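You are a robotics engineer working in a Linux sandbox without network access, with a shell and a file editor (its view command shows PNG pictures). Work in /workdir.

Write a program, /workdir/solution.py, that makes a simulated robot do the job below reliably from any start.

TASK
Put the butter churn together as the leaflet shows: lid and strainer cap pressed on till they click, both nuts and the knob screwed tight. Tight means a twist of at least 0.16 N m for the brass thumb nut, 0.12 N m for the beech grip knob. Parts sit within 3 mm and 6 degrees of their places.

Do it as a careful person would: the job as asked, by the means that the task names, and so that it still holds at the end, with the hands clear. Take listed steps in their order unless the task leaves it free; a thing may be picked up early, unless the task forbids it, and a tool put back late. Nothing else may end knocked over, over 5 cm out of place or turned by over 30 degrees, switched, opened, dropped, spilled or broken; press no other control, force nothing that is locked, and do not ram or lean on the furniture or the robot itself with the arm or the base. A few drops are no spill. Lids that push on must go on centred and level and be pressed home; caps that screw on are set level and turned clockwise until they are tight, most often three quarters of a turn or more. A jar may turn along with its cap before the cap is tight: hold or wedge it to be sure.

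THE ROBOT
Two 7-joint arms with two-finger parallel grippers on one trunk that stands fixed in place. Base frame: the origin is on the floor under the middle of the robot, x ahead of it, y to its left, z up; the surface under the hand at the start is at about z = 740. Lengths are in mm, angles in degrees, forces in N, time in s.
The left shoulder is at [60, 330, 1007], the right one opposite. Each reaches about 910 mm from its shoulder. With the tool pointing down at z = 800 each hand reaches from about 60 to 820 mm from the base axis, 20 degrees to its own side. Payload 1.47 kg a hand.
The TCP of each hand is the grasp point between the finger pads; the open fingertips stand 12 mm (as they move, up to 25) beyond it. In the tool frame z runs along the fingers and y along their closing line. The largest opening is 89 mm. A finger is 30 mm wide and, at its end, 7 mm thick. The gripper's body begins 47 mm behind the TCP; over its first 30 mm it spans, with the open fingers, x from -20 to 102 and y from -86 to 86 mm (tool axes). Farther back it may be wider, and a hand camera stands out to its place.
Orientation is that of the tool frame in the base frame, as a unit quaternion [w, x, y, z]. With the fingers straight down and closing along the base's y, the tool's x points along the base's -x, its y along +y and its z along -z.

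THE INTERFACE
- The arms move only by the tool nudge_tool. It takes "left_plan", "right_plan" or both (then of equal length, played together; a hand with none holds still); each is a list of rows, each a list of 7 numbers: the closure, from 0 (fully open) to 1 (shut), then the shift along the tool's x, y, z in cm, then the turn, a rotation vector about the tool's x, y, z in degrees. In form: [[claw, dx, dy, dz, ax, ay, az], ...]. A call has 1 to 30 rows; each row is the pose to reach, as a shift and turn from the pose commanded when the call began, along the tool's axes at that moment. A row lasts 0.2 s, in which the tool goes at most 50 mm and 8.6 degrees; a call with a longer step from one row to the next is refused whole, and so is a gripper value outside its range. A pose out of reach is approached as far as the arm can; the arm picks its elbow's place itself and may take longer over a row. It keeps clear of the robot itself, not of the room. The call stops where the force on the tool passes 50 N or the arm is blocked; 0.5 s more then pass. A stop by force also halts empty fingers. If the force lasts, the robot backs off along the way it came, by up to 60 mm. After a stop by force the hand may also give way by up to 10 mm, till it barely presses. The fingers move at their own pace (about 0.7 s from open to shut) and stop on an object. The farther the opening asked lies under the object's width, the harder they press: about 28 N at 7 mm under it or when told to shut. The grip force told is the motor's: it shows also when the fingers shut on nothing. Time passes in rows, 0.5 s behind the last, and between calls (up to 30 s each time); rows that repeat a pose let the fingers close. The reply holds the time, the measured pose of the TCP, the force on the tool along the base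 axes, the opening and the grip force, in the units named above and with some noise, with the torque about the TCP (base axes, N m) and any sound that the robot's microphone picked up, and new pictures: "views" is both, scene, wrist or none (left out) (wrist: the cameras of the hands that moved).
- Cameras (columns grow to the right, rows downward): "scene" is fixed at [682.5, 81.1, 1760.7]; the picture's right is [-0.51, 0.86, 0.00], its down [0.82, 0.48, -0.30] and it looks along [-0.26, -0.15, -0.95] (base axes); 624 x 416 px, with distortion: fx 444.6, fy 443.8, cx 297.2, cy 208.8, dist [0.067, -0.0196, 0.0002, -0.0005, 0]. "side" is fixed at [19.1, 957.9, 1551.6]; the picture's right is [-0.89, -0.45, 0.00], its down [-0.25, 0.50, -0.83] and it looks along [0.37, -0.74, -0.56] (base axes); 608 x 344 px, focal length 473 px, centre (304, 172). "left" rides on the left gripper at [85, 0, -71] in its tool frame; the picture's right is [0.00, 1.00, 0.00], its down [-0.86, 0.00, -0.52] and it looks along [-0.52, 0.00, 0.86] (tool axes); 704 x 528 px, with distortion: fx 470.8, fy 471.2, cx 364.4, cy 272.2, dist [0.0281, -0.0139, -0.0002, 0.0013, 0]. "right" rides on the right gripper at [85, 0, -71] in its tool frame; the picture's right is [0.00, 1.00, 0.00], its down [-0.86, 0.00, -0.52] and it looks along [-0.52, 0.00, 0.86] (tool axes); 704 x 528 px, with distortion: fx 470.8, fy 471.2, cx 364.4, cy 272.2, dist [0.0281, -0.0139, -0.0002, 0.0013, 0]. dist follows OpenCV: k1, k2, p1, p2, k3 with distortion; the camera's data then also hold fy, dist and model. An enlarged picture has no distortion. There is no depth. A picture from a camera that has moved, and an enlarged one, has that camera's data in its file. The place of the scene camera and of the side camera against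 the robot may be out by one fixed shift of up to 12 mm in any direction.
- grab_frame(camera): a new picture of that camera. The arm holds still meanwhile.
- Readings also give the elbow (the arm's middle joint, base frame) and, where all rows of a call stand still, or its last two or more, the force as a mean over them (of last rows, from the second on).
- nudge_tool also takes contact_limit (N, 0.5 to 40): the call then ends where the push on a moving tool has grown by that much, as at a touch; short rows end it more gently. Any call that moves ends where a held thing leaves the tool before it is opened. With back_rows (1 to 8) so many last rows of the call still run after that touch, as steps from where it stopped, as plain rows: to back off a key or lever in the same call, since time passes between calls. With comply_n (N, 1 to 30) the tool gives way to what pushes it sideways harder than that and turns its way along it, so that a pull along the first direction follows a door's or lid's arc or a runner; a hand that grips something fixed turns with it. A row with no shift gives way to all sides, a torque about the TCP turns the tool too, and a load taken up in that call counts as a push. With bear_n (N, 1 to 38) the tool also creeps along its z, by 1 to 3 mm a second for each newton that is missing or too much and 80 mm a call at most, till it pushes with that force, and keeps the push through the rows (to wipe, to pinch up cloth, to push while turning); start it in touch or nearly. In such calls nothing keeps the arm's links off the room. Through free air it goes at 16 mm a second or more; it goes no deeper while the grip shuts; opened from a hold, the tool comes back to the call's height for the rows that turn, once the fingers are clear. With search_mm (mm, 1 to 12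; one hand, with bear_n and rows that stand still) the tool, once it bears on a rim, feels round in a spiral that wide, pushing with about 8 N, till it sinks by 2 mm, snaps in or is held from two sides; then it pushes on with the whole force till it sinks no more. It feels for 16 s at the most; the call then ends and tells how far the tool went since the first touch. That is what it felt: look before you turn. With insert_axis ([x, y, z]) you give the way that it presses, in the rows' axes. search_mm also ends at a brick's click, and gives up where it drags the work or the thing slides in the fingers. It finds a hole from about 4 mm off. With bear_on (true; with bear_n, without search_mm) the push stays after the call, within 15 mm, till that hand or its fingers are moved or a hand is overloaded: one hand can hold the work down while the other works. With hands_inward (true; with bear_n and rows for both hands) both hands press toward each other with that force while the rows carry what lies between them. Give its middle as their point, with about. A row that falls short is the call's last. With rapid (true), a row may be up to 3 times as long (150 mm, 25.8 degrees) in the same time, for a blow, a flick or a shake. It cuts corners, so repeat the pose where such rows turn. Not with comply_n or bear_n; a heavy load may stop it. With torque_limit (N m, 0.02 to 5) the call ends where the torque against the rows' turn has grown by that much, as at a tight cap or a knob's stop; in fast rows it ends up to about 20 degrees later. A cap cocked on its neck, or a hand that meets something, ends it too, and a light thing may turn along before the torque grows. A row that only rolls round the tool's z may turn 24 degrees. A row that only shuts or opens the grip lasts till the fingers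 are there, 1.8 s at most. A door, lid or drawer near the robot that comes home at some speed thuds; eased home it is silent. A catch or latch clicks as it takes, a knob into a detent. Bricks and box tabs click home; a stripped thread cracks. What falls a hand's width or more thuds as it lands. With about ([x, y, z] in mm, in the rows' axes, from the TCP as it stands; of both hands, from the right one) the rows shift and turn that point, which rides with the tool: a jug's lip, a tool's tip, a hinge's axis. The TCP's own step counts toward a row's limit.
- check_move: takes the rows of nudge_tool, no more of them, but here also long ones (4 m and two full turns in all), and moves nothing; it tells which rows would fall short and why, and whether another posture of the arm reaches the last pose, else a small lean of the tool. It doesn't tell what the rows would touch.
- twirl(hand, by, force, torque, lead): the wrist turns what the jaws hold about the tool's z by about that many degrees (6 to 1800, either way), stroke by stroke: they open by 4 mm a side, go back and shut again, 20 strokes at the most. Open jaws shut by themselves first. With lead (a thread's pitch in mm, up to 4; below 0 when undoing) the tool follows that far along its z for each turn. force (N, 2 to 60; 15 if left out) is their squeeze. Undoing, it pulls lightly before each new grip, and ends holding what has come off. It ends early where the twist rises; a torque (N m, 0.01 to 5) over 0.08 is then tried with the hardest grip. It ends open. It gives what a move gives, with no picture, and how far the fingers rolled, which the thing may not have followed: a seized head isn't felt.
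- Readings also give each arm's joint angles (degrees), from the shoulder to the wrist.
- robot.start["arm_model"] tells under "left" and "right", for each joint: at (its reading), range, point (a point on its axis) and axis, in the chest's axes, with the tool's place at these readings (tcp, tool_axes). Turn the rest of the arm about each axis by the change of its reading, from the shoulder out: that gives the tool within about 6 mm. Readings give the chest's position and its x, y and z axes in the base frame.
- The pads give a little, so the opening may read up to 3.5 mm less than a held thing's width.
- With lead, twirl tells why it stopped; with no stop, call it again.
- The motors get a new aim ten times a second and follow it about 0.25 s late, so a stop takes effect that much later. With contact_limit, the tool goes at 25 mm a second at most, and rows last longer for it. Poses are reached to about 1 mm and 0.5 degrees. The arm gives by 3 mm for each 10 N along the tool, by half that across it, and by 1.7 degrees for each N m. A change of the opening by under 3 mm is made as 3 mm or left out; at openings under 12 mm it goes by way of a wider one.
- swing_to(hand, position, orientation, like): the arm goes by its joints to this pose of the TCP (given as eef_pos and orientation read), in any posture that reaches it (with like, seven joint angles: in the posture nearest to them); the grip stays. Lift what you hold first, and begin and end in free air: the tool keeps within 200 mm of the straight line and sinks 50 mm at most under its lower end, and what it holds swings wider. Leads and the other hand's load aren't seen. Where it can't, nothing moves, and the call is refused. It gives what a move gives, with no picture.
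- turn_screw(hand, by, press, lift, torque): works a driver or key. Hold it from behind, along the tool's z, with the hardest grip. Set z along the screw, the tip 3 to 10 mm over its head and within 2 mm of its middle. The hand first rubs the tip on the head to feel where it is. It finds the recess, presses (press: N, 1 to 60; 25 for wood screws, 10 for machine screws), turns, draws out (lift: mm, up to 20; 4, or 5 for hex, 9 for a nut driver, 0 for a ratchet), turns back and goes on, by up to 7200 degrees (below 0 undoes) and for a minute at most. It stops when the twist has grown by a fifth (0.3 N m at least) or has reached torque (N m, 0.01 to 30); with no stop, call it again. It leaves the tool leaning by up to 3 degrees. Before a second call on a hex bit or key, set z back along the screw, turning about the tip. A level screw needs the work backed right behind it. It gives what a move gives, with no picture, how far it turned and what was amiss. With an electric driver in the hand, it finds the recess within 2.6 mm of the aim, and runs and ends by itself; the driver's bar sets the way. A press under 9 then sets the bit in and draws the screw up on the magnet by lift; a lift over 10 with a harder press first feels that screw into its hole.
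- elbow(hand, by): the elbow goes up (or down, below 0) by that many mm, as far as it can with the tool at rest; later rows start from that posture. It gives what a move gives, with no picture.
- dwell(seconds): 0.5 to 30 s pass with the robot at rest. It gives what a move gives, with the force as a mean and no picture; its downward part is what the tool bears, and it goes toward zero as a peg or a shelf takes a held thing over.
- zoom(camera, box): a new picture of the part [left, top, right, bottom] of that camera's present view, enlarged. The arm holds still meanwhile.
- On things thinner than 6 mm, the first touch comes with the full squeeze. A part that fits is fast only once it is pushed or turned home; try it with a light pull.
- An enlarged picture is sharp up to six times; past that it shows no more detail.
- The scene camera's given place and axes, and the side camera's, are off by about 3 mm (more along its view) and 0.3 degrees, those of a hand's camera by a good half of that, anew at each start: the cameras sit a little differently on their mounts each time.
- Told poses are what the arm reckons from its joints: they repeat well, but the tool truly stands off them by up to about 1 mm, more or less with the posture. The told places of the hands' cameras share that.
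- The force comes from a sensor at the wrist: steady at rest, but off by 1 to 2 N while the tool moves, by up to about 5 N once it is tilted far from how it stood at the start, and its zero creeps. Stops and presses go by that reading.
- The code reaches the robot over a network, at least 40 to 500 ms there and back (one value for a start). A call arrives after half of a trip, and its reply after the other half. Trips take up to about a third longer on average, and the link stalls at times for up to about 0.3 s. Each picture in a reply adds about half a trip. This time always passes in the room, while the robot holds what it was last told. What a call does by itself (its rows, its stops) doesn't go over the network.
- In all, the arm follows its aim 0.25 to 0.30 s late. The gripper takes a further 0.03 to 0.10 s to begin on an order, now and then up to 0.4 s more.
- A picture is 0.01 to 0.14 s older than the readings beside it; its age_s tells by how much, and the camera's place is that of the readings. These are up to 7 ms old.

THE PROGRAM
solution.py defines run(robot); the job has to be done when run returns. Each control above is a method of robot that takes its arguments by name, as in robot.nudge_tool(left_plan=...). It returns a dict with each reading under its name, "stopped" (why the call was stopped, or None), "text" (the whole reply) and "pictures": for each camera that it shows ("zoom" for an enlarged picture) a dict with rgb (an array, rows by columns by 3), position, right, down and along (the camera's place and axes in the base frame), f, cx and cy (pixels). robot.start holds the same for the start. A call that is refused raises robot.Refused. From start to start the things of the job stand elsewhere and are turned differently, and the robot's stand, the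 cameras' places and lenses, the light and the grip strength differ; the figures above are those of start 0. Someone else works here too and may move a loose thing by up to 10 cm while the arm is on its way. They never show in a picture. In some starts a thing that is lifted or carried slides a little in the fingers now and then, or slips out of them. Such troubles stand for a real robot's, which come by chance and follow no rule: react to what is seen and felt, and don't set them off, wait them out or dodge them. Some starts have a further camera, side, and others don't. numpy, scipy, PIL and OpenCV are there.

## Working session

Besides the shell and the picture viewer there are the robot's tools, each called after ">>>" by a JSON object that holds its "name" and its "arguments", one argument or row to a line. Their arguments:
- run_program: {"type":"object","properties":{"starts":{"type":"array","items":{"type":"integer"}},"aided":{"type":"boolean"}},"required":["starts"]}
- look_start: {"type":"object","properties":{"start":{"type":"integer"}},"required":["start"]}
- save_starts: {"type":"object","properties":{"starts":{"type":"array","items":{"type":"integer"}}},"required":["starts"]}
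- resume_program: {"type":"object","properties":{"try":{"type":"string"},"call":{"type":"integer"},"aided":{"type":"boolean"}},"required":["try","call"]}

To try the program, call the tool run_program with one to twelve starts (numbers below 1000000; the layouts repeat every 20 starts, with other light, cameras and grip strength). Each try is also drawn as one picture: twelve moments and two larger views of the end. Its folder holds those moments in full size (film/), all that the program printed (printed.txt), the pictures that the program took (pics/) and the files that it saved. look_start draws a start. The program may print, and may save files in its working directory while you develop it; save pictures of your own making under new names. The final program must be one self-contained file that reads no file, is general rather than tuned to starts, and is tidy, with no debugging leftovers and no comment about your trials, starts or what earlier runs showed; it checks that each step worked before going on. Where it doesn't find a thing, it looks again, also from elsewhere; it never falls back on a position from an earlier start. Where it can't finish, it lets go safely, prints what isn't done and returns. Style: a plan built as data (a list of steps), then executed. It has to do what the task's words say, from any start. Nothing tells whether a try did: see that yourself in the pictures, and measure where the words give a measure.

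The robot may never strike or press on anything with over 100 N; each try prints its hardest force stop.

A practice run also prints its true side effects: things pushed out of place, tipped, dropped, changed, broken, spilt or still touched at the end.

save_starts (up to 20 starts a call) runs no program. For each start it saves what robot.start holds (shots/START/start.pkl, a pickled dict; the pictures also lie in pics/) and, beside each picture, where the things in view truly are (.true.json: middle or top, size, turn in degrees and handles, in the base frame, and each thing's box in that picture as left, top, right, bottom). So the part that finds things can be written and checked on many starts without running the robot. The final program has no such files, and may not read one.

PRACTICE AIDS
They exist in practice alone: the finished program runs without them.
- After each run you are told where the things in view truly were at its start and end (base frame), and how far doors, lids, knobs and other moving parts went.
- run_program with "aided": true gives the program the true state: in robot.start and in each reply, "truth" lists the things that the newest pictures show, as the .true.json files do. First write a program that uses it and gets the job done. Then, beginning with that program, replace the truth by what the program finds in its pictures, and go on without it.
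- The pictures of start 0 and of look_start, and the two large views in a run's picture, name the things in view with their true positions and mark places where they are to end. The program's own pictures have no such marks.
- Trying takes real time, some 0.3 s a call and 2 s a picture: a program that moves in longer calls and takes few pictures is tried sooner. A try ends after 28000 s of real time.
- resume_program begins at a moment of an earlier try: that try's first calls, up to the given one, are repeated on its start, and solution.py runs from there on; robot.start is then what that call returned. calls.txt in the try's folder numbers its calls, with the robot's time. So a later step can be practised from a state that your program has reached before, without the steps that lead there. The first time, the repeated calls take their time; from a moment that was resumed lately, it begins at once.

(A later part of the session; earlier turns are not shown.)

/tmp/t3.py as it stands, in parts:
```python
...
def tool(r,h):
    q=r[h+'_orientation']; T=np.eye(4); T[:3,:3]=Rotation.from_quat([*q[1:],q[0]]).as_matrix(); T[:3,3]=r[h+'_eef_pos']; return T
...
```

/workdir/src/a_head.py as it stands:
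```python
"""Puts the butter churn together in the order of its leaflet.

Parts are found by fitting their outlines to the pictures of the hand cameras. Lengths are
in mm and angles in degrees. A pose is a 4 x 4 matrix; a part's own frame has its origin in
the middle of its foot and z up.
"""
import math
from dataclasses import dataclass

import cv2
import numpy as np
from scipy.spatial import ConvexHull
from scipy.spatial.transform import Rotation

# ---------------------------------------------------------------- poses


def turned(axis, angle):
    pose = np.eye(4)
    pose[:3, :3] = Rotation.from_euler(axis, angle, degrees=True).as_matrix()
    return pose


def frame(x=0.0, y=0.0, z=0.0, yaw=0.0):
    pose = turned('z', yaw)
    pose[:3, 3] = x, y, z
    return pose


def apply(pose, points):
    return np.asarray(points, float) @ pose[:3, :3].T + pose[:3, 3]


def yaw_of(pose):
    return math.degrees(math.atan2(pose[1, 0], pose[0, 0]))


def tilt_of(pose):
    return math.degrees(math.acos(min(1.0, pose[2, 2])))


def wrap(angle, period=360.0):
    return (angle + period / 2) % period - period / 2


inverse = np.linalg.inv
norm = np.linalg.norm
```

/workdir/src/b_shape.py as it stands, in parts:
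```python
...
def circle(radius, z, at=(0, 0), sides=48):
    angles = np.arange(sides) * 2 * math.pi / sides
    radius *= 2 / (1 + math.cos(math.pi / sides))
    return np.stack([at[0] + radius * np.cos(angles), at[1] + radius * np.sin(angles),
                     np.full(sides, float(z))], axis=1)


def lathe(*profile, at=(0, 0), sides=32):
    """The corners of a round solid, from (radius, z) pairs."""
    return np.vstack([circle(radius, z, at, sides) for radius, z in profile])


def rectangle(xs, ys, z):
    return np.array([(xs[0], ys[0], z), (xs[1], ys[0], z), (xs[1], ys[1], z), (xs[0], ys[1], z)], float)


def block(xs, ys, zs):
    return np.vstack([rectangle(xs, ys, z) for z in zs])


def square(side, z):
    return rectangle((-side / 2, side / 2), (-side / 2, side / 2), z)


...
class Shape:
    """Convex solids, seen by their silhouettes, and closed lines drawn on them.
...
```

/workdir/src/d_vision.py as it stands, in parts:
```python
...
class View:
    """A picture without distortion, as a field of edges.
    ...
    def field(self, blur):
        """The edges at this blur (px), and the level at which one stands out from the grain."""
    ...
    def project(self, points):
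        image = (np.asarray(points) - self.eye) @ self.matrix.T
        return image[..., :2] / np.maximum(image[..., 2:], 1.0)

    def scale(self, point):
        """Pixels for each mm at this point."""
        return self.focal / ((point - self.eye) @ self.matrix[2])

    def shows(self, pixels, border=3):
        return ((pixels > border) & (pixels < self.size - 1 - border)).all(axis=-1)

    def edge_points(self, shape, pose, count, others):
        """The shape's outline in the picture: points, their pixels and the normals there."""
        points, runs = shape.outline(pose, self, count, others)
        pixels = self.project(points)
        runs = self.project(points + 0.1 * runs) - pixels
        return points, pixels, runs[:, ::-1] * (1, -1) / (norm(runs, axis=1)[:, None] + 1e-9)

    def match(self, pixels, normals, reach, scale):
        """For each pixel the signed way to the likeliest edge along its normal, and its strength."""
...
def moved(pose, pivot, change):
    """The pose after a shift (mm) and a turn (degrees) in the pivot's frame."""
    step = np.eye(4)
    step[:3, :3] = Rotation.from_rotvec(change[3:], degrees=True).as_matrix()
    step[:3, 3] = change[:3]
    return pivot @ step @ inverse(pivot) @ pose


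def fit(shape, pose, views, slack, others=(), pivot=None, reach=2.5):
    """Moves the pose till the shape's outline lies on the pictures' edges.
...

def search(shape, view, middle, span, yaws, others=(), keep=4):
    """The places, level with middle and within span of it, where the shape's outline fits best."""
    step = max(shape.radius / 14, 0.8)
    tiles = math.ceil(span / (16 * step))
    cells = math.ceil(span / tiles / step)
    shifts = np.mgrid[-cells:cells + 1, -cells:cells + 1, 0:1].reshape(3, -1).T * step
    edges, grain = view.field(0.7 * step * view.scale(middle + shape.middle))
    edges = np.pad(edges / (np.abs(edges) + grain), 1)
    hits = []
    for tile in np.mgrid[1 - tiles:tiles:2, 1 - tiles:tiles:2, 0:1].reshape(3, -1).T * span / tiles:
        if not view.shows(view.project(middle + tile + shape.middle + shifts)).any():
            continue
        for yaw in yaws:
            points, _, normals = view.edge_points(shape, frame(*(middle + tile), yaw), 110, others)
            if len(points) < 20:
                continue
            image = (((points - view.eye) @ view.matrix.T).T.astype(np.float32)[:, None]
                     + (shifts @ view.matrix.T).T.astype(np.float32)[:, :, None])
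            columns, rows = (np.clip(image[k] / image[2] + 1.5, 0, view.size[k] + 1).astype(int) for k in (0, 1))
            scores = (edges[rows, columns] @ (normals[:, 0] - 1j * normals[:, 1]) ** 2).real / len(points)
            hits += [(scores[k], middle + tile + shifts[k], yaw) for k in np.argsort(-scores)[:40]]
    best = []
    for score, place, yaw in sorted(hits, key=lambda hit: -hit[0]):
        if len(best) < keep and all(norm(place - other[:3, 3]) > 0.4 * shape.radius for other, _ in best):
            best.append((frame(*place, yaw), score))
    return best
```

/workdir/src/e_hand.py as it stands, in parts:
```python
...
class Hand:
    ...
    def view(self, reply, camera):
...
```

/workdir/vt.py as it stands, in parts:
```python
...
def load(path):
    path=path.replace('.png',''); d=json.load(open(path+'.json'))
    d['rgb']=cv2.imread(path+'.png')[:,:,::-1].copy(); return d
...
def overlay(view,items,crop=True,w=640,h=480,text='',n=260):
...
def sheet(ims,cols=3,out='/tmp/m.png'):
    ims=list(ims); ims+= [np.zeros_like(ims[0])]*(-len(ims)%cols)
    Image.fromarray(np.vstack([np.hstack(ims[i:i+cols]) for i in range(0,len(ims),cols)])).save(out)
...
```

```bash
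cd /workdir; head -22 runs/024_start7/printed.txt
```

```text
l before [520, 250, 1120, 0, 0] [42, -2, -31, 94, -1, 88, -170] [105, 326, 1301] 3.2 []
l after [519, 250, 1120, 0, 0] [63, -2, -52, 94, -2, 88, -169] [106, 331, 1301] 7.4 []
l  [380, 201, 1050, 0, 0] [62, -32, -31, 128, -16, 80, -143] [29, 444, 1280] 9.2 []
l  [340, 59, 1051, 90, 0] [51, -17, -6, 121, -2, 77, -44] [41, 363, 1302] 12.3 []
l  [382, 359, 1050, 0, 0] [57, -47, -43, 129, -30, 89, -155] [-12, 507, 1235] 15.4 []
l  [380, 360, 1050, 180, 0] [12, -32, -14, 132, -7, 80, 2] [-47, 366, 1283] 21.6 []
l  [539, -70, 1051, 0, 0] [40, 33, -1, 58, 1, 89, -141] [216, 199, 1224] 28.0 []
l  [540, -70, 1050, 270, 0] [62, 39, -42, 56, 25, 93, 119] [191, 156, 1209] 36.4 []
l  [460, -70, 1051, 90, 0] [60, 19, -18, 80, 6, 82, -48] [146, 217, 1269] 42.8 []
l  [730, 339, 1001, 180, 0] [12, 51, -34, 41, 26, 93, -10] [316, 305, 1157] 46.9 []
l  [400, 329, 1079, 0, 0] [37, -32, -28, 124, -14, 85, -165] [-16, 418, 1281] 54.0 []
l  [540, 60, 1001, 270, -45] [23, 6, -8, 114, 53, 60, 77] [141, 304, 1292] 62.5 []
l  [539, 139, 1000, 90, 90] [105, -97, -90, 125, -11, 40, -83] [185, 598, 971] 69.8 []
l  [501, 0, 1000, 0, 0] [158, -53, -88, 89, -52, 92, -111] [295, 366, 1187] 73.8 []
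l roll [501, 0, 1000, 271, 0] [167, -26, -118, 92, -23, 76, 143] [216, 319, 1260] 77.1 []
l roll [500, 0, 1000, -33, 0] [160, -65, -77, 88, -65, 102, -138] [323, 369, 1141] 80.4 []
l roll [500, 0, 1000, 266, 0] [166, -27, -116, 92, -25, 77, 140] [221, 321, 1257] 83.7 []
l roll [501, 1, 1000, -34, 0] [160, -65, -77, 88, -65, 102, -140] [323, 370, 1140] 87.0 []
r before [520, -251, 1120, 0, 0] [102, -16, -80, 93, -16, 90, -158] [125, -389, 1291] 93.2 []
r after [520, -251, 1120, 0, 0] [-77, 19, 101, 93, -18, 91, -156] [129, -400, 1288] 98.4 []
r  [380, -200, 1050, 0, 0] [-100, 39, 137, 127, -26, 85, -132] [69, -490, 1258] 100.3 []
r  [340, -61, 1051, -90, 0] [-105, 20, 153, 121, -9, 78, -38] [69, -389, 1299] 103.4 []
```

```bash
cd /workdir
python3 - <<'EOF'
s=open('/workdir/src/d_vision.py').read()
i=s.index('def search(')
s=s[:i]+'''def grid(*spans, step):
    """Shifts along three axes, up to the given span each."""
    marks = [np.arange(-(span // step), span // step + 1) * step for span in spans]
    return np.stack(np.meshgrid(*marks), axis=-1).reshape(-1, 3)


def search(shape, view, poses, shifts, step, others=(), keep=3):
    """Tries each pose with each shift. Gives the few distinct ones that fit the edges best."""
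    edges, grain = view.field(0.7 * step * view.scale(apply(poses[len(poses) // 2], shape.middle)))
    edges = np.pad(edges / (np.abs(edges) + grain), 1)
    shifted = (shifts @ view.matrix.T).T.astype(np.float32)[:, :, None]
    hits = []
    for pose in poses:
        points, _, normals = view.edge_points(shape, pose, 120, others)
        if len(points) < 15:
            continue
        image = ((points - view.eye) @ view.matrix.T).T.astype(np.float32)[:, None] + shifted
        columns, rows = (np.clip(image[k] / np.maximum(image[2], 1) + 1.5, 0, view.size[k] + 1).astype(int)
                         for k in (0, 1))
        scores = (edges[rows, columns] @ (normals[:, 0] - 1j * normals[:, 1]) ** 2).real / len(points)
        hits += [(scores[k], pose, shifts[k]) for k in np.argsort(-scores)[:30]]
    best, marks = [], shape.corners[::max(1, len(shape.corners) // 12)]
    for _, pose, shift in sorted(hits, key=lambda hit: -hit[0]):
        pose = frame(*shift) @ pose
        if all(norm(apply(pose, marks) - apply(other, marks), axis=1).max() > 3 * step for other in best):
            best.append(pose)
            if len(best) == keep:
                break
    return best

'''
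open('/workdir/src/d_vision.py','w').write(s)
EOF
cat > ba.py <<'EOF'
"""Offline adjustment of model dimensions on runs/*/ds.pkl"""
exec(open('/workdir/vt.py').read())
import pickle
from scipy.spatial import cKDTree
import scipy.sparse as sp
def fingers(p,w=88.8):
    S=[]
    for s in (1,-1):
        y=lambda a,b: sorted((s*(w/2+a),s*(w/2+b))); e=p['e']
        S+=[block((-p['hw'],p['hw']),y(p['pad'],p['out']),(e-45,e)),
            np.vstack([rectangle((-p['pw']+p['c'],p['pw']-p['c']),y(p['in'],p['pad']),e-p['pe']),block((-p['pw'],p['pw']),y(p['in'],p['pad']),(e-45,e-p['pe']-p['c']))])]
    return Shape(S,period=360)
M={}
M['fingers']=(fingers,dict(e=12.2,hw=15,pad=2,out=7,pw=14.3,c=1.2,pe=0.7,**{'in':0}))
M['lid']=(lambda p:Shape([lathe((p['r']-p['c0'],0),(p['r'],1),(p['r'],p['h']-1),(p['r']-p['c1'],p['h']),sides=64),lathe((p['br'],p['h']),(p['br'],p['bh'])),
   lathe((p['sr'],p['h']),(p['sr'],p['sh']-0.8),(p['sr']-0.8,p['sh']),at=(p['sx'],p['sy'])),lathe((p['kr'],p['h']),(p['kr'],p['kh']-1),(p['kr']-0.7,p['kh']),at=(p['kx'],p['ky']),sides=16),
   block((p['x0'],p['x1']),(p['sl'],p['y']),(p['z1'],p['z2'])),block((p['x0'],p['x1']),(-p['y'],-p['sl']),(p['z1'],p['z2'])),
   np.vstack([rectangle((p['x0'],p['x1']),(-p['y'],p['y']),p['z1']),rectangle((p['x0'],p['x1']),(-p['ny'],p['ny']),p['z0'])]),
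   *[lathe((p['kr'],p['z2']),(p['kr'],p['th']-1),(p['kr']-0.7,p['th']),at=(p['tx'],s*p['ty']),sides=16) for s in (1,-1)]],
   [circle(p['hr'],p['bh'])],[block((p['x0']-3,54),(-12,12),(p['h'],p['z0']))],period=360),
   dict(r=53.2,c0=.3,c1=1,h=16.5,br=13,bh=20.5,sr=8,sh=26,sx=-14,sy=-35,kr=3,kh=30,kx=-34,ky=12,x0=41,x1=67,sl=5.5,y=35,z0=41,z1=59,z2=72,ny=12,th=92,tx=54,ty=24,hr=5.5))
M['wheel']=(lambda p:Shape([lathe((p['r'],p['z0']),(p['r'],p['z1']),sides=64),lathe((p['hr'],p['z1']),(p['hr'],p['hz']-2),(p['hr']-2,p['hz'])),lathe((5,p['hz']),(5,54.5)),
   lathe((p['br']-2.5,54.5),(p['br'],p['b0']),(p['br'],p['b1'])),np.array([(x,s*y,z) for x,y in((0,p['w0']),(p['x'],p['w1'])) for s in (1,-1) for z in (p['a0'],p['a1'])]),
   lathe((p['er'],p['a0']),(p['er'],p['e1']),at=(p['x'],0)),
   lathe((p['r0'],p['e1']),(p['r1'],p['h1']),(p['r2'],p['h2']),(p['r3'],p['h3']),at=(p['x'],0))],[circle(p['ri'],p['z1'])],period=360),
   dict(r=40,z0=4.5,z1=9,hr=9,hz=26.5,br=9,b0=57.5,b1=66,w0=7.8,w1=6.5,x=52,a0=60,a1=65.5,er=8,e1=66,r0=6.5,r1=10,h1=88,r2=11,h2=102,r3=10.3,h3=110,ri=31))
M['dasher']=(lambda p:Shape([block((-p['r'],p['r']),(-p['t'],p['t']),(p['z0'],p['z1'])),block((-p['t'],p['t']),(-p['r'],p['r']),(p['z0'],p['z1'])),
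   lathe((p['wr'],24.6),(p['wr'],p['wz']-1),(p['wr']-1,p['wz'])),lathe((p['sr'],p['wz']),(p['sr'],p['sz'])),np.vstack([square(p['q'],p['sz']),square(p['q'],p['qz']),square(p['q1'],p['tz'])])],period=90),
   dict(r=38,t=2.5,z0=27,z1=94.5,wr=8.5,wz=117,sr=5,sz=142,q=7,qz=160,q1=3.5,tz=164))
M['washer']=(lambda p:Shape([lathe((p['r']-.4,0),(p['r'],.4),(p['r'],p['h']-.4),(p['r']-.4,p['h']))],[circle(p['ri'],p['h'])]),dict(r=11.5,h=3,ri=6))
def gearp(p,z):
    tooth=[(p['root'],-p['w0'],z),(p['tip'],-p['w1'],z),(p['tip'],p['w1'],z),(p['root'],p['w0'],z)]
    return np.vstack([apply(turned('z',k*30),tooth) for k in range(12)])
M['pinion']=(lambda p:Shape([],[gearp(p,p['h']),square(p['q'],p['h'])],[lathe((8.5,0),(8.5,p['h']))],period=90),dict(root=8.9,tip=11.5,w0=1.45,w1=.55,h=16,q=7.8))
M['bar']=(lambda p:Shape([block((-p['x'],p['x']),(-p['y'],p['y']),(p['z0'],p['h'])),lathe((p['r'],p['h']),(p['r'],p['z1']),(p['r1'],p['z2']))],
   [circle(p['hr'],p['h'],(0,s*p['hy']),24) for s in (1,-1)],period=180),dict(x=13,y=35,z0=0,h=10,r=5.5,z1=17,r1=3.8,z2=19,hr=3.8,hy=24))
M['nut']=(lambda p:Shape([lathe((p['r'],p['z0']),(p['r'],p['h']-p['c']),(p['r1'],p['h']))],[circle(p['hr'],p['h'],sides=24)],[lathe((8.3,0),(8.3,p['z0']-.2))]),dict(r=11.3,z0=5,c=1,r1=10.5,h=17,hr=3.3))
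M['cap']=(lambda p:Shape([lathe((p['r'],p['z0']),(p['r'],p['h']-p['c']),(p['r1'],p['h']))]),dict(r=11.5,z0=0.3,c=1.5,r1=10,h=17))
M['knob']=(lambda p:Shape([lathe((p['n'],21),(p['r0'],p['z0']),(p['r1'],p['z1']),(p['r2'],p['z2']),(p['r3'],p['z3'])),lathe((p['f'],0.2),(p['n'],21))]),dict(n=9,f=9,r0=15,z0=36,r1=15,z1=47,r2=12,z2=52.5,r3=6,z3=55))
M['jar']=(lambda p:Shape([lathe((p['r'],p['z0']),(p['r'],p['z1']),sides=48)],[circle(p['ro'],p['zo']),circle(p['ri'],p['zi']),circle(p['rf'],p['zf']),circle(p['rs'],p['zs']),circle(p['rh'],p['zs'])],clear=True),
   dict(r=58,z0=4,z1=112,ro=50.5,zo=142,ri=47,zi=142,rf=54,zf=8,rs=10,zs=28,rh=5.5))
if os.path.exists('ba.json'):
    saved=json.load(open('ba.json'))
    for k,v in saved['par'].items(): M[k][1].update({a:b for a,b in v.items() if a in M[k][1]})
else: saved={'par':{},'cam':{}}
def fixed_view(pic,tool,fix):
    p=dict(pic); F=tool@fix@inverse(tool); p['position']=apply(F,p['position'])
    for a in ('right','down','along'): p[a]=F[:3,:3]@np.asarray(p[a],float)
    return View(p)
def calibrate(F,pic,tool):
    v=View(pic); c=search(F,v,[tool],grid(7,7,8,step=0.8)@tool[:3,:3].T,0.8)
    q,s=max([fit(F,p,[v],[3,3,3,.2,.2,.2],reach=1.2) for p in c],key=lambda r:r[1])
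    return inverse(q)@tool,s,v,q
def vec(f): return np.array([*f[:3,3],*Rotation.from_matrix(f[:3,:3]).as_rotvec(degrees=True)])
EOF
cat > /tmp/t5.py <<'EOF'
exec(open('/workdir/ba.py').read())
F=M['fingers'][0](M['fingers'][1]); A=[]; ims=[]
for s in range(20):
    r=pickle.load(open('shots/%d/start.pkl'%s,'rb'))
    for h in ('left','right'):
        q=r[h+'_orientation']; T=np.eye(4); T[:3,:3]=Rotation.from_quat([*q[1:],q[0]]).as_matrix(); T[:3,3]=r[h+'_eef_pos']
        fix,sc,v,q=calibrate(F,r['pictures'][h],T); A.append([*vec(fix),sc])
        if (s,h) in ((5,'right'),(11,'right')):
            v.rgb=255*(v.rgb/255)**0.6; o=overlay(v,[(F,q)],crop=False,w=1760,h=1320); ims.append(np.hstack([o[780:,:620],o[780:,-560:]]))
A=np.array(A); print(A[:14]); print(A.mean(0),A.std(0),A.min(0)); sheet(ims,1)
EOF
time python3 /tmp/t5.py
```

```text
[[-2.67 -0.8   1.23 -0.01  0.    0.01  0.43]
 [-3.28  1.58  1.2   0.05  0.   -0.03  0.39]
 [-1.47  0.72  2.12 -0.03 -0.    0.01  0.41]
 [ 2.54  1.71 -3.32 -0.    0.01  0.    0.4 ]
 [-0.33  2.15 -0.53  0.02 -0.   -0.02  0.41]
 [-1.6   1.22  2.91  0.01  0.   -0.01  0.4 ]
 [-0.18 -0.74  2.54 -0.01 -0.    0.    0.39]
 [-1.83 -1.98  1.51  0.05  0.01 -0.02  0.47]
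 [-2.08  0.46  3.77 -0.02  0.01  0.01  0.4 ]
 [-1.97  0.19  2.18 -0.03  0.01  0.02  0.41]
 [ 4.23 -4.62 -4.97  0.    0.   -0.    0.38]
 [-3.51 -0.94  4.83  0.04  0.   -0.02  0.41]
 [-1.49  1.98 -0.59 -0.01  0.    0.    0.42]
 [-0.4   0.38  1.71 -0.01  0.    0.01  0.4 ]]
[-1.3   0.03  1.01 -0.    0.   -0.    0.42] [1.66 1.36 2.18 0.03 0.01 0.02 0.02] [-4.39 -4.62 -4.97 -0.05 -0.01 -0.05  0.38]
real	0m5.100s
user	0m8.602s
sys	0m0.231s
```

View /tmp/m.png

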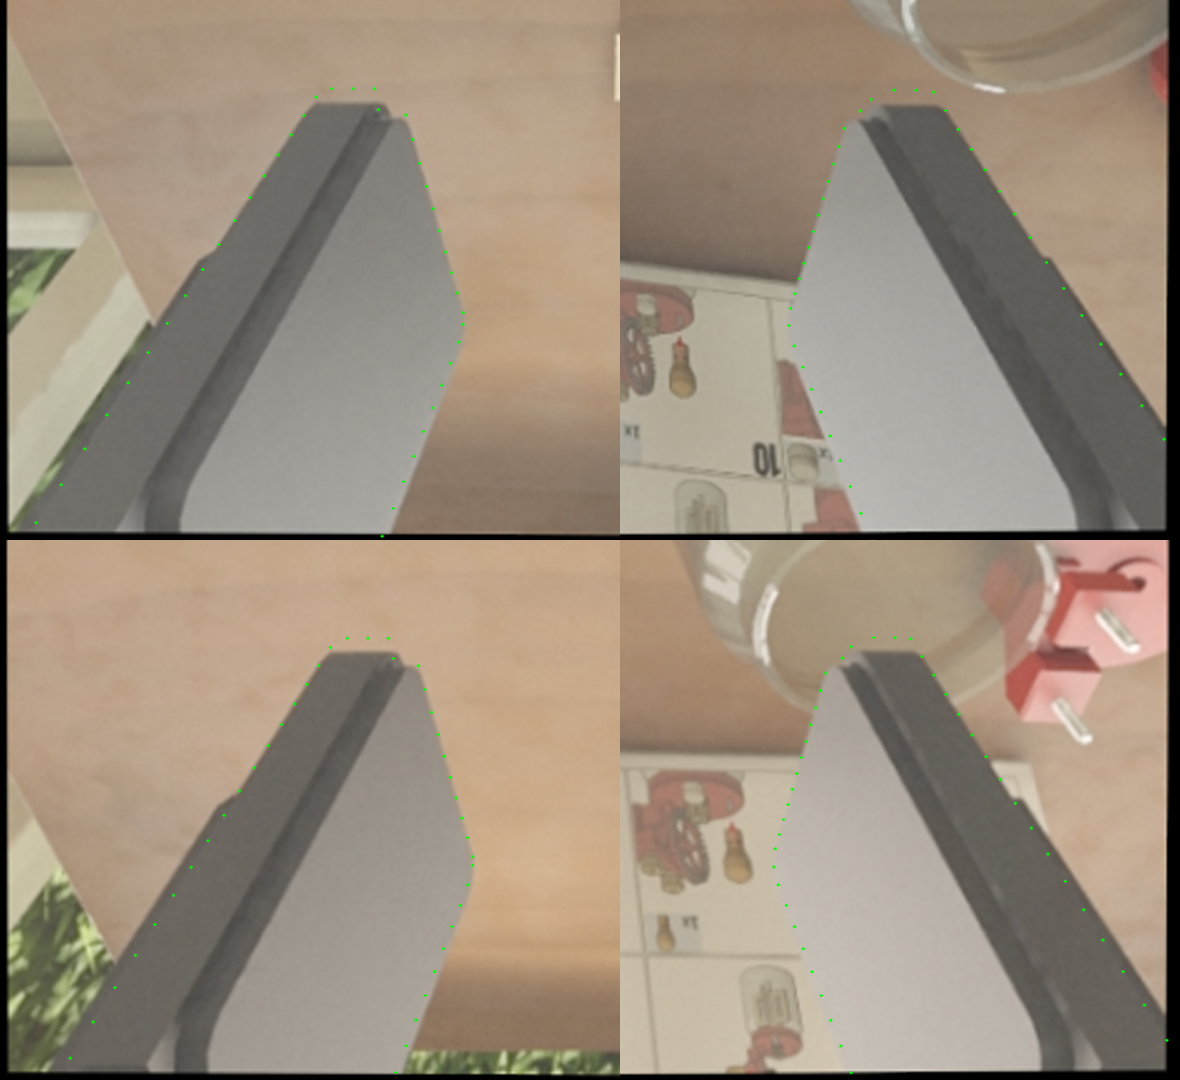

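```bash
cd /workdir; cat > ba_run.py <<'EOF'
exec(open('/workdir/ba.py').read())
obs=[]; cam={}; objs={}
F=M['fingers'][0](M['fingers'][1])
for f in sorted(glob.glob('runs/*/ds.pkl')):
    for o in pickle.load(open(f,'rb')):
        o['cam']=f.split('/')[1]+o['side']
        if o['kind']=='survey': o['kind']='fingers'
        else:
            c=[p for k,p in o['truth'] if k==o['kind']]
            if not c: continue
            p=min(c,key=lambda p:norm(p[:2,3]-o['tool'][:2,3])); o['obj']=(f,o['kind'],tuple(p[:2,3].round())); objs[o['obj']]=p
        obs.append(o)
for s in range(0,20):
    r=pickle.load(open('shots/%d/start.pkl'%s,'rb'))
    for h in ('left','right'):
        q=r[h+'_orientation']; T=np.eye(4); T[:3,:3]=Rotation.from_quat([*q[1:],q[0]]).as_matrix(); T[:3,3]=r[h+'_eef_pos']
        obs.append(dict(kind='fingers',cam='s%d'%s+h,tool=T,pic=r['pictures'][h]))
for o in obs:
    if o['kind']=='fingers' and o['cam'] not in cam:
        cam[o['cam']]=moved(np.eye(4),np.eye(4),np.array(saved['cam'][o['cam']])) if o['cam'] in saved['cam'] else calibrate(F,o['pic'],o['tool'])[0]
    o['jit']=np.zeros(6)
idx={}; n=0
def add(key,k):
    global n
    idx[key]=np.arange(n,n+k); n+=k
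for k in M: add(k,len(M[k][1]))
for c in cam: add(c,6)
for c in objs: add(c,3)
for i,o in enumerate(obs):
    if o['kind']!='fingers': add(i,6)
I=np.eye(4); reaches=[float(x) for x in sys.argv[1:]]
for it,reach in enumerate(reaches):
    Hh=np.zeros((n,n)); g=np.zeros(n); stats={}
    for kind,(mk,par) in M.items():
        S=mk(par); SP=[mk({**par,k:v+0.1}) for k,v in par.items()]
        for i,o in enumerate(obs):
            if o['kind']!=kind: continue
            fix=moved(I,I,o['jit'])@cam[o['cam']]
            v=fixed_view(o['pic'],o['tool'],fix); pose=o['tool'] if kind=='fingers' else objs[o['obj']]
            pts,px,nr=v.edge_points(S,pose,500,()); ok=v.shows(px,6); pts,px,nr=pts[ok],px[ok],nr[ok]
            if len(pts)<10: continue
            sc=v.scale(pts.mean(0)); spread=max(reach*sc,1.2); ways,st=v.match(px,nr,spread,sc)
            J=[]; cols=list(idx[kind])
            for S2 in SP:
                _,p2,n2=v.edge_points(S2,pose,1500,()); d,j=cKDTree(np.hstack([p2,6*(n2[:,:1]**2-n2[:,1:]**2),12*n2[:,:1]*n2[:,1:]])).query(np.hstack([px,6*(nr[:,:1]**2-nr[:,1:]**2),12*nr[:,:1]*nr[:,1:]]))
                x=((p2[j]-px)*n2[j]).sum(1)*np.sign((n2[j]*nr).sum(1))/0.1; J.append(np.where(np.abs(x)<2.2*sc,x,0))
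            def slope(D): return ((v.project(apply(D,pts))-px)*nr).sum(1)/0.01
            JC=[slope(inverse(moved(I,o['tool'],0.01*e))) for e in np.eye(6)]
            J+=JC; cols+=list(idx[o['cam']])
            if kind!='fingers':
                J+=JC+[slope(moved(I,pose,0.01*np.eye(6)[k])) for k in (0,1,5)]; cols+=list(idx[i])+list(idx[o['obj']])
            J=np.array(J).T/sc; r=ways/sc; w=st/(1+(ways/spread/0.7)**2)**2/0.25**2*0.15
            cols=np.array(cols); Hh[np.ix_(cols,cols)]+=J.T*w@J; g[cols]+=J.T*w@r
            stats.setdefault(kind,[]).append((st*np.exp(-.5*(r/.3)**2)).mean())
    def prior(key,sig,cur):
        j=idx[key]; Hh[j,j]+=1/np.array(sig)**2; g[j]-=cur/np.array(sig)**2
    for k in M: prior(k,0.5,0)
    for c in cam: prior(c,[1.7,1.7,2.2,.2,.2,.2],vec(cam[c]))
    for c in objs: prior(c,[3,3,3 if M[c[1]][0](M[c[1]][1]).period else 1e-3],0)
    for i,o in enumerate(obs):
        if i in idx: prior(i,[.25,.25,.25,.05,.05,.05],o['jit'])
    x=np.linalg.solve(Hh,g)
    for k in M:
        for (a,b),d in zip(list(M[k][1].items()),x[idx[k]]): M[k][1][a]=b+float(d)
    for c in cam: cam[c]=moved(I,I,x[idx[c]])@cam[c]
    for c in objs: d=x[idx[c]]; objs[c]=moved(objs[c],objs[c],np.array([d[0],d[1],0,0,0,d[2]]))
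    for i,o in enumerate(obs):
        if i in idx: o['jit']=o['jit']+x[idx[i]]
    print(it,{k:round(float(np.mean(v)),2) for k,v in stats.items()},flush=True)
for k in M: print(k,{a:round(b,2) for a,b in M[k][1].items()})
A=np.array([vec(c) for c in cam.values()]); print(A[:4],A.mean(0),A.std(0)); print('jit',np.std([o['jit'] for o in obs if o['kind']!='fingers'],axis=0))
print([ (c[1],(objs[c][:2,3]-c[2]).round(1).tolist()) for c in objs])
json.dump({'par':{k:M[k][1] for k in M},'cam':{c:vec(f).tolist() for c,f in cam.items()}},open('ba.json','w'))
pickle.dump([(o['kind'],o['pic'],o['tool'],moved(I,I,o['jit'])@cam[o['cam']],o['tool'] if o['kind']=='fingers' else objs[o['obj']]) for o in obs[:130]],open('/tmp/ba_obs.pkl','wb'))
EOF
time python3 ba_run.py 2 1.5 1 0.7 0.5 0.4 0.3
```

```text
0 {'fingers': 0.44, 'lid': 0.21, 'wheel': 0.21, 'dasher': 0.28, 'washer': 0.23, 'pinion': 0.18, 'bar': 0.25, 'nut': 0.22, 'cap': 0.29, 'knob': 0.21, 'jar': 0.15}
1 {'fingers': 0.46, 'lid': 0.49, 'wheel': 0.59, 'dasher': 0.52, 'washer': 0.53, 'pinion': 0.63, 'bar': 0.82, 'nut': 0.64, 'cap': 0.88, 'knob': 0.76, 'jar': 0.25}
2 {'fingers': 0.52, 'lid': 0.68, 'wheel': 0.76, 'dasher': 0.59, 'washer': 0.67, 'pinion': 0.86, 'bar': 0.87, 'nut': 0.73, 'cap': 0.92, 'knob': 0.87, 'jar': 0.31}
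3 {'fingers': 0.57, 'lid': 0.72, 'wheel': 0.79, 'dasher': 0.61, 'washer': 0.72, 'pinion': 0.87, 'bar': 0.91, 'nut': 0.75, 'cap': 0.93, 'knob': 0.88, 'jar': 0.34}
4 {'fingers': 0.58, 'lid': 0.73, 'wheel': 0.8, 'dasher': 0.62, 'washer': 0.77, 'pinion': 0.87, 'bar': 0.92, 'nut': 0.76, 'cap': 0.93, 'knob': 0.88, 'jar': 0.35}
5 {'fingers': 0.59, 'lid': 0.73, 'wheel': 0.81, 'dasher': 0.61, 'washer': 0.79, 'pinion': 0.87, 'bar': 0.92, 'nut': 0.77, 'cap': 0.93, 'knob': 0.88, 'jar': 0.36}
6 {'fingers': 0.59, 'lid': 0.74, 'wheel': 0.81, 'dasher': 0.61, 'washer': 0.8, 'pinion': 0.87, 'bar': 0.92, 'nut': 0.77, 'cap': 0.93, 'knob': 0.88, 'jar': 0.37}
fingers {'e': 12.75, 'hw': 13.26, 'pad': 2.77, 'out': 9.92, 'pw': 15.07, 'c': 2.22, 'pe': 1.6, 'in': 0.32}
lid {'r': 53.01, 'c0': 0.09, 'c1': 1.05, 'h': 15.83, 'br': 13.13, 'bh': 19.56, 'sr': 7.65, 'sh': 24.82, 'sx': -14.16, 'sy': -35.2, 'kr': 3.03, 'kh': 29.1, 'kx': -34.02, 'ky': 11.92, 'x0': 40.24, 'x1': 66.01, 'sl': 6.11, 'y': 35.25, 'z0': 40.27, 'z1': 59.33, 'z2': 70.15, 'ny': 11.09, 'th': 91.79, 'tx': 53.13, 'ty': 24.03, 'hr': 5.19}
wheel {'r': 40.12, 'z0': 4.13, 'z1': 8.86, 'hr': 9.01, 'hz': 25.84, 'br': 9.06, 'b0': 57.28, 'b1': 66.03, 'w0': 8.22, 'w1': 7.1, 'x': 51.96, 'a0': 59.98, 'a1': 64.12, 'er': 7.12, 'e1': 65.8, 'r0': 6.91, 'r1': 11.11, 'h1': 90.49, 'r2': 11.36, 'h2': 100.81, 'r3': 11.0, 'h3': 107.33, 'ri': 30.84}
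dasher {'r': 37.52, 't': 3.01, 'z0': 26.54, 'z1': 92.71, 'wr': 8.5, 'wz': 115.14, 'sr': 4.98, 'sz': 142.11, 'q': 7.08, 'qz': 160.26, 'q1': 3.92, 'tz': 163.53}
washer {'r': 11.65, 'h': 2.04, 'ri': 5.47}
pinion {'root': 9.63, 'tip': 12.46, 'w0': 1.62, 'w1': 0.87, 'h': 15.45, 'q': 7.81}
bar {'x': 12.97, 'y': 34.98, 'z0': 0.4, 'h': 9.71, 'r': 5.97, 'z1': 17.02, 'r1': 4.25, 'z2': 18.88, 'hr': 3.65, 'hy': 23.99}
nut {'r': 11.12, 'z0': 4.35, 'c': 4.79, 'r1': 10.57, 'h': 16.97, 'hr': 3.32}
cap {'r': 11.53, 'z0': 0.11, 'c': 0.94, 'r1': 11.05, 'h': 15.99}
knob {'n': 9.24, 'f': 9.03, 'r0': 14.96, 'z0': 35.8, 'r1': 14.94, 'z1': 47.68, 'r2': 13.65, 'z2': 50.48, 'r3': 6.0, 'z3': 55.0}
jar {'r': 57.63, 'z0': 4.78, 'z1': 111.98, 'ro': 50.53, 'zo': 139.01, 'ri': 47.96, 'zi': 141.61, 'rf': 54.78, 'zf': 6.27, 'rs': 10.69, 'zs': 27.12, 'rh': 5.19}
[[ 1.13  2.28 -1.11 -0.04 -0.12 -0.18]
 [-0.88  0.83  1.8   0.16  0.13 -0.23]
 [ 2.2  -0.55 -0.03  0.13 -0.21 -0.03]
 [-1.45 -0.76  1.83 -0.05  0.19  0.07]] [-0.13  0.08  0.14  0.01  0.01 -0.03] [1.72 1.37 2.11 0.06 0.05 0.06]
jit [0.18 0.16 0.1  0.02 0.02 0.  ]
[('jar', [-0.4, 0.4]), ('dasher', [0.0, 0.2]), ('lid', [-0.1, 0.3]), ('cap', [0.1, 0.8]), ('knob', [0.1, 0.1]), ('wheel', [-0.6, 1.6]), ('washer', [-0.4, 0.8]), ('nut', [-0.6, 0.2]), ('pinion', [-0.7, 0.5]), ('bar', [-0.3, 0.6]), ('nut', [-0.7, 0.4]), ('jar', [0.5, -0.7]), ('dasher', [0.4, -0.1]), ('lid', [1.9, -0.4]), ('cap', [1.0, 0.5]), ('knob', [1.1, -0.8]), ('wheel', [0.3, 0.2]), ('washer', [0.4, -0.6]), ('nut', [0.1, -0.8]), ('pinion', [0.5, 0.1]), ('bar', [0.2, -0.5]), ('nut', [0.0, 0.0])]
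real	1m14.449s
user	1m48.609s
sys	0m2.182s
```

```bash
cd /workdir; cat > /tmp/t6.py <<'EOF'
exec(open('/workdir/ba.py').read())
O=pickle.load(open('/tmp/ba_obs.pkl','rb')); ims=[]
for a in sys.argv[1:]:
    k,js=a.split(':'); L=[o for o in O if o[0]==k]; S=M[k][0](M[k][1])
    for j in js.split(','):
        _,pic,tool,fix,pose=L[int(j)]; v=fixed_view(pic,tool,fix); v.rgb=255*(v.rgb/255)**0.75
        if k=='fingers': ims.append(overlay(v,[(S,pose)],crop=False,w=2112,h=1584,n=700)[900:1380,60:700])
        else: ims.append(overlay(v,[(S,pose)],text=k+j,n=300 if k in('jar','lid','dasher') else 130))
sheet(ims)
EOF
python3 /tmp/t6.py fingers:0 jar:0,4,6 lid:4 dasher:4 washer:4 nut:4 pinion:4
```

```text
(no output)
```

View /tmp/m.png

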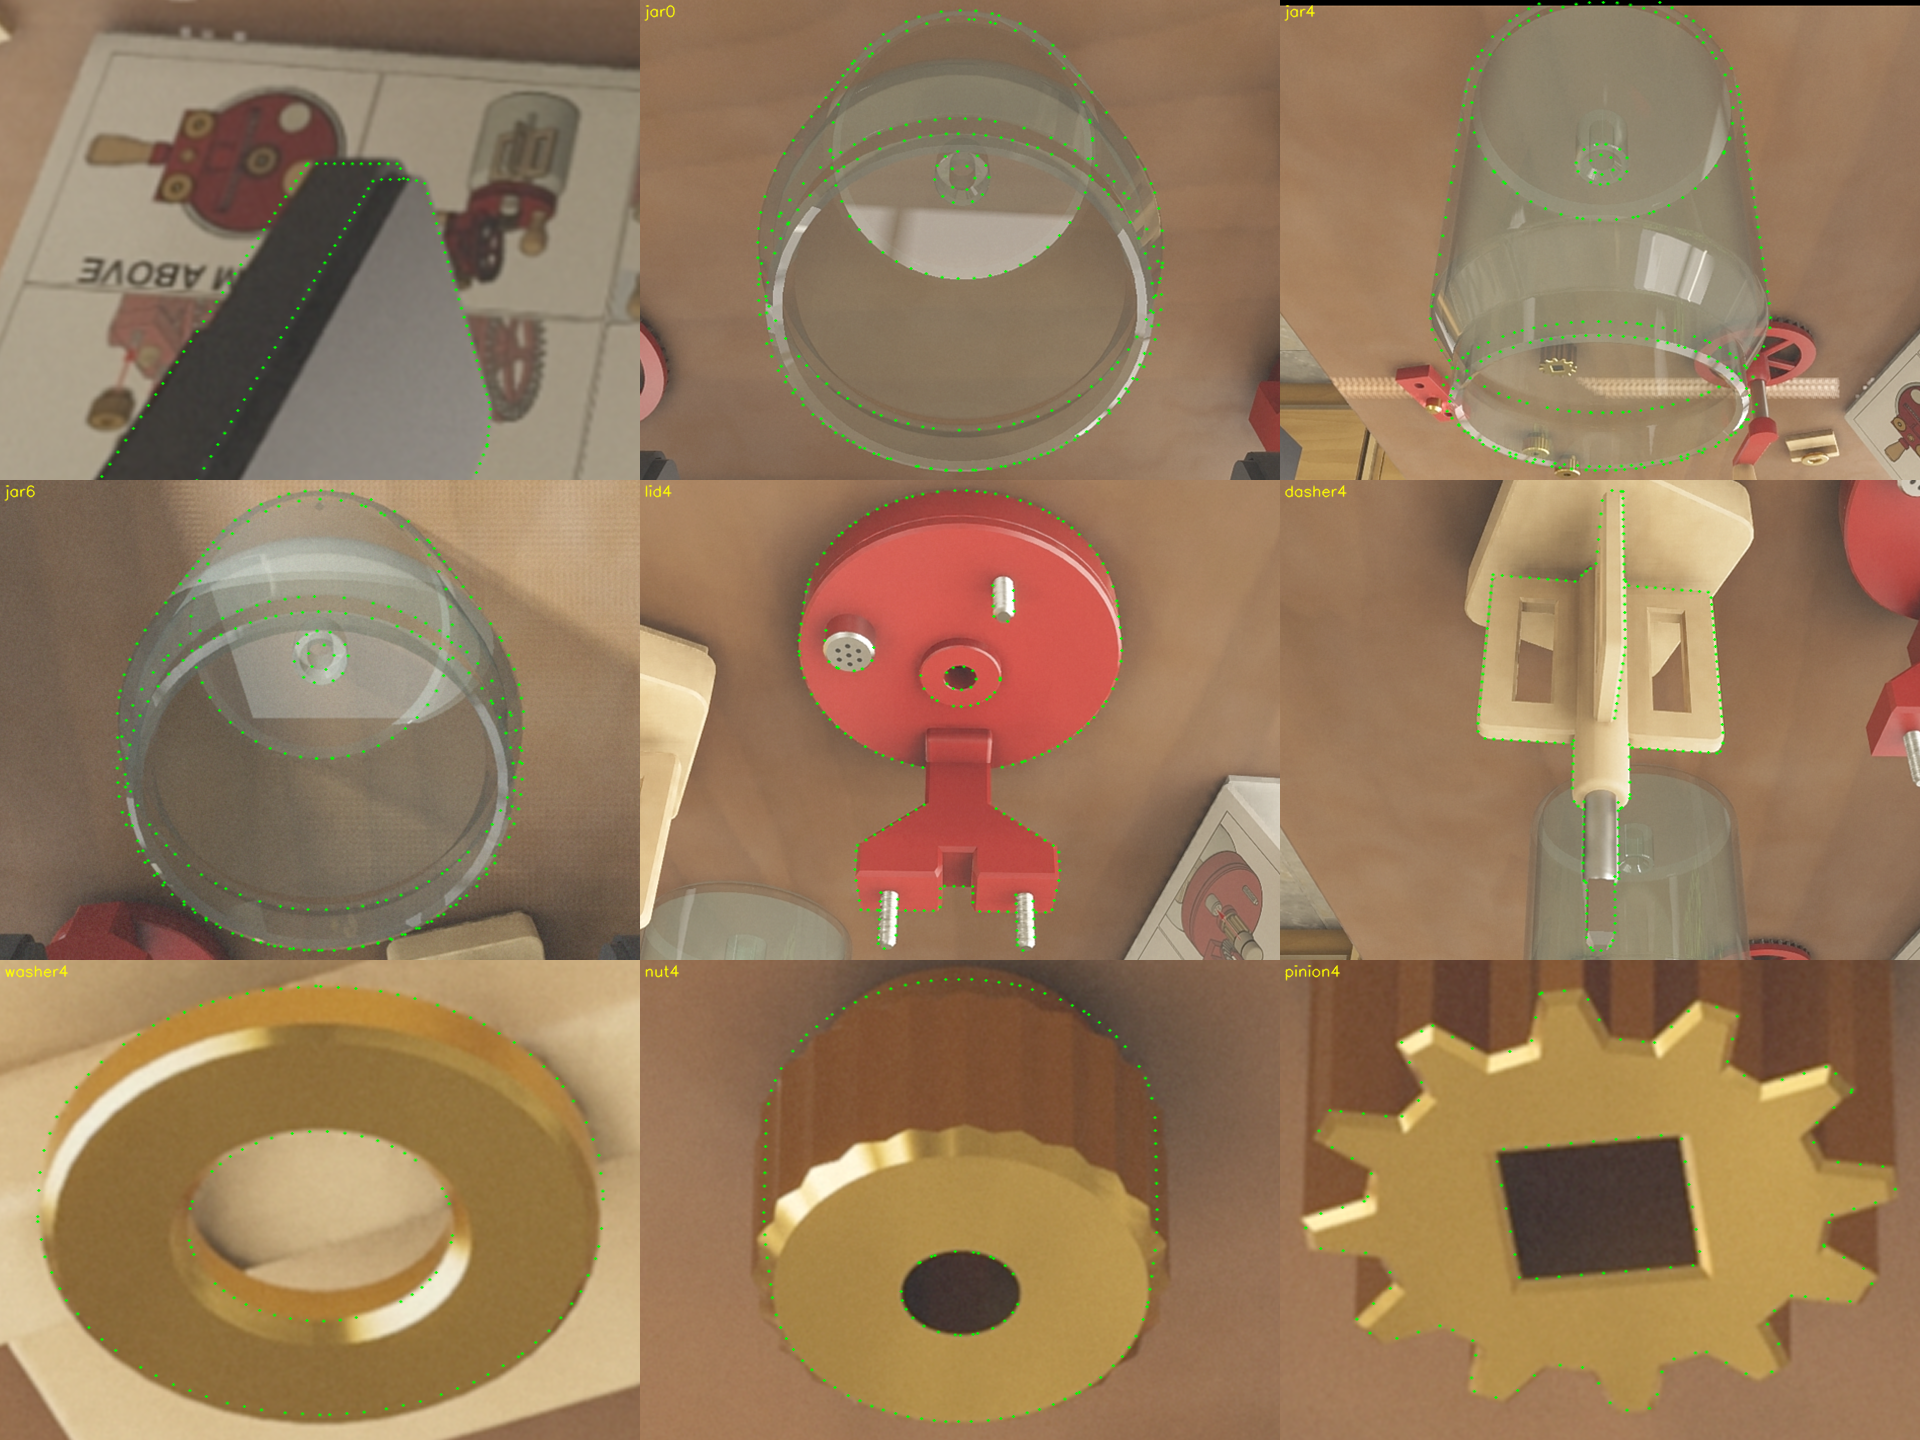

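```bash
cd /workdir; python3 - <<'EOF'
import re,json
s=open('ba.py').read()
a=s.index("        S+=[block((-p['hw']"); b=s.index("    return Shape(S,period=360)")
s=s[:a]+"""        S+=[np.vstack([block((-p['hw'],p['hw']),y(p['pad'],p['out']),(e-32,e)),block((-p['pw'],p['pw']),y(p['in'],p['in']),(e-32,e-p['pe']))])]
"""+s[b:]
s=re.sub(r"M\['fingers'\]=.*","M['fingers']=(fingers,dict(e=12.6,hw=13.3,pad=3.2,out=9.9,pw=14.5,pe=1.6,**{'in':0.3}))",s)
s=re.sub(r"M\['washer'\]=.*","M['washer']=(lambda p:Shape([],[circle(p['r'],p['z']),circle(p['ri'],p['z'])],[lathe((11,0),(11,p['z']-.2))]),dict(r=11.5,z=2.3,ri=5.5))",s)
s=re.sub(r"M\['nut'\]=.*","M['nut']=(lambda p:Shape([],[circle(p['r1'],p['h']),circle(p['hr'],p['h'],sides=24)],[lathe((8.3,0),(8.3,5)),lathe((11.2,5),(11.2,16))]),dict(r1=10.5,h=17,hr=3.3))",s)
open('ba.py','w').write(s)
j=json.load(open('ba.json')); 
for k in ('fingers','washer','nut'): j['par'].pop(k)
json.dump(j,open('ba.json','w'))
EOF
python3 ba_run.py 0.8 0.6 0.5 0.4 0.3 0.3 | tail -18; python3 /tmp/t6.py fingers:0 washer:4,7 nut:4 wheel:4 knob:4
```

```text
5 {'fingers': 0.59, 'lid': 0.6, 'wheel': 0.8, 'dasher': 0.59, 'washer': 0.74, 'pinion': 0.87, 'bar': 0.92, 'nut': 0.9, 'cap': 0.89, 'knob': 0.88, 'jar': 0.36}
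fingers {'e': 12.58, 'hw': 13.46, 'pad': 3.16, 'out': 9.93, 'pw': 13.41, 'pe': 2.73, 'in': -0.34}
lid {'r': 53.01, 'c0': 0.07, 'c1': 1.08, 'h': 15.88, 'br': 13.14, 'bh': 19.55, 'sr': 7.66, 'sh': 24.87, 'sx': -14.19, 'sy': -35.19, 'kr': 3.03, 'kh': 29.11, 'kx': -33.99, 'ky': 11.98, 'x0': 40.27, 'x1': 66.0, 'sl': 6.36, 'y': 35.23, 'z0': 40.3, 'z1': 59.42, 'z2': 70.37, 'ny': 11.0, 'th': 91.84, 'tx': 53.21, 'ty': 24.04, 'hr': 5.2}
wheel {'r': 40.07, 'z0': 4.36, 'z1': 9.18, 'hr': 9.0, 'hz': 26.01, 'br': 9.03, 'b0': 57.39, 'b1': 66.25, 'w0': 8.22, 'w1': 7.1, 'x': 51.95, 'a0': 60.13, 'a1': 64.23, 'er': 7.1, 'e1': 65.7, 'r0': 6.88, 'r1': 11.29, 'h1': 91.92, 'r2': 11.34, 'h2': 100.47, 'r3': 10.97, 'h3': 107.43, 'ri': 30.82}
dasher {'r': 37.51, 't': 3.02, 'z0': 26.49, 'z1': 92.72, 'wr': 8.5, 'wz': 115.18, 'sr': 4.98, 'sz': 142.53, 'q': 7.06, 'qz': 160.35, 'q1': 4.01, 'tz': 163.61}
washer {'r': 11.53, 'z': 2.37, 'ri': 5.44}
pinion {'root': 9.62, 'tip': 12.45, 'w0': 1.62, 'w1': 0.87, 'h': 15.75, 'q': 7.8}
bar {'x': 12.95, 'y': 34.94, 'z0': 0.67, 'h': 10.01, 'r': 5.97, 'z1': 17.27, 'r1': 4.28, 'z2': 19.11, 'hr': 3.65, 'hy': 23.97}
nut {'r1': 10.51, 'h': 17.29, 'hr': 3.32}
cap {'r': 11.54, 'z0': 0.04, 'c': 0.88, 'r1': 11.2, 'h': 15.77}
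knob {'n': 9.25, 'f': 9.03, 'r0': 14.96, 'z0': 35.81, 'r1': 14.96, 'z1': 47.67, 'r2': 13.68, 'z2': 50.49, 'r3': 6.0, 'z3': 55.0}
jar {'r': 57.68, 'z0': 4.86, 'z1': 111.97, 'ro': 50.47, 'zo': 138.64, 'ri': 48.0, 'zi': 141.72, 'rf': 54.76, 'zf': 6.25, 'rs': 10.8, 'zs': 27.25, 'rh': 5.07}
[[ 1.2   2.22 -1.24 -0.06 -0.13 -0.23]
 [-0.83  0.89  1.84  0.17  0.05 -0.22]
 [ 2.3  -0.64 -0.26  0.09 -0.25  0.02]
 [-1.49 -0.66  1.79 -0.01  0.16  0.11]] [ 0.01  0.07  0.03  0.01  0.01 -0.03] [1.72 1.35 2.11 0.07 0.05 0.07]
jit [0.15 0.15 0.09 0.02 0.02 0.  ]
[('jar', [-0.3, 0.4]), ('dasher', [0.0, 0.2]), ('lid', [-0.1, 0.3]), ('cap', [0.1, 0.8]), ('knob', [0.1, 0.1]), ('wheel', [-0.6, 1.6]), ('washer', [-0.2, 0.3]), ('nut', [-0.7, 0.2]), ('pinion', [-0.6, 0.5]), ('bar', [-0.3, 0.6]), ('nut', [-0.7, 0.4]), ('jar', [0.4, -0.6]), ('dasher', [0.3, -0.1]), ('lid', [1.4, -0.2]), ('cap', [0.9, 0.5]), ('knob', [1.1, -0.8]), ('wheel', [0.3, 0.2]), ('washer', [0.4, -0.5]), ('nut', [0.1, -0.8]), ('pinion', [0.5, 0.1]), ('bar', [0.2, -0.5]), ('nut', [0.0, 0.0])]
```

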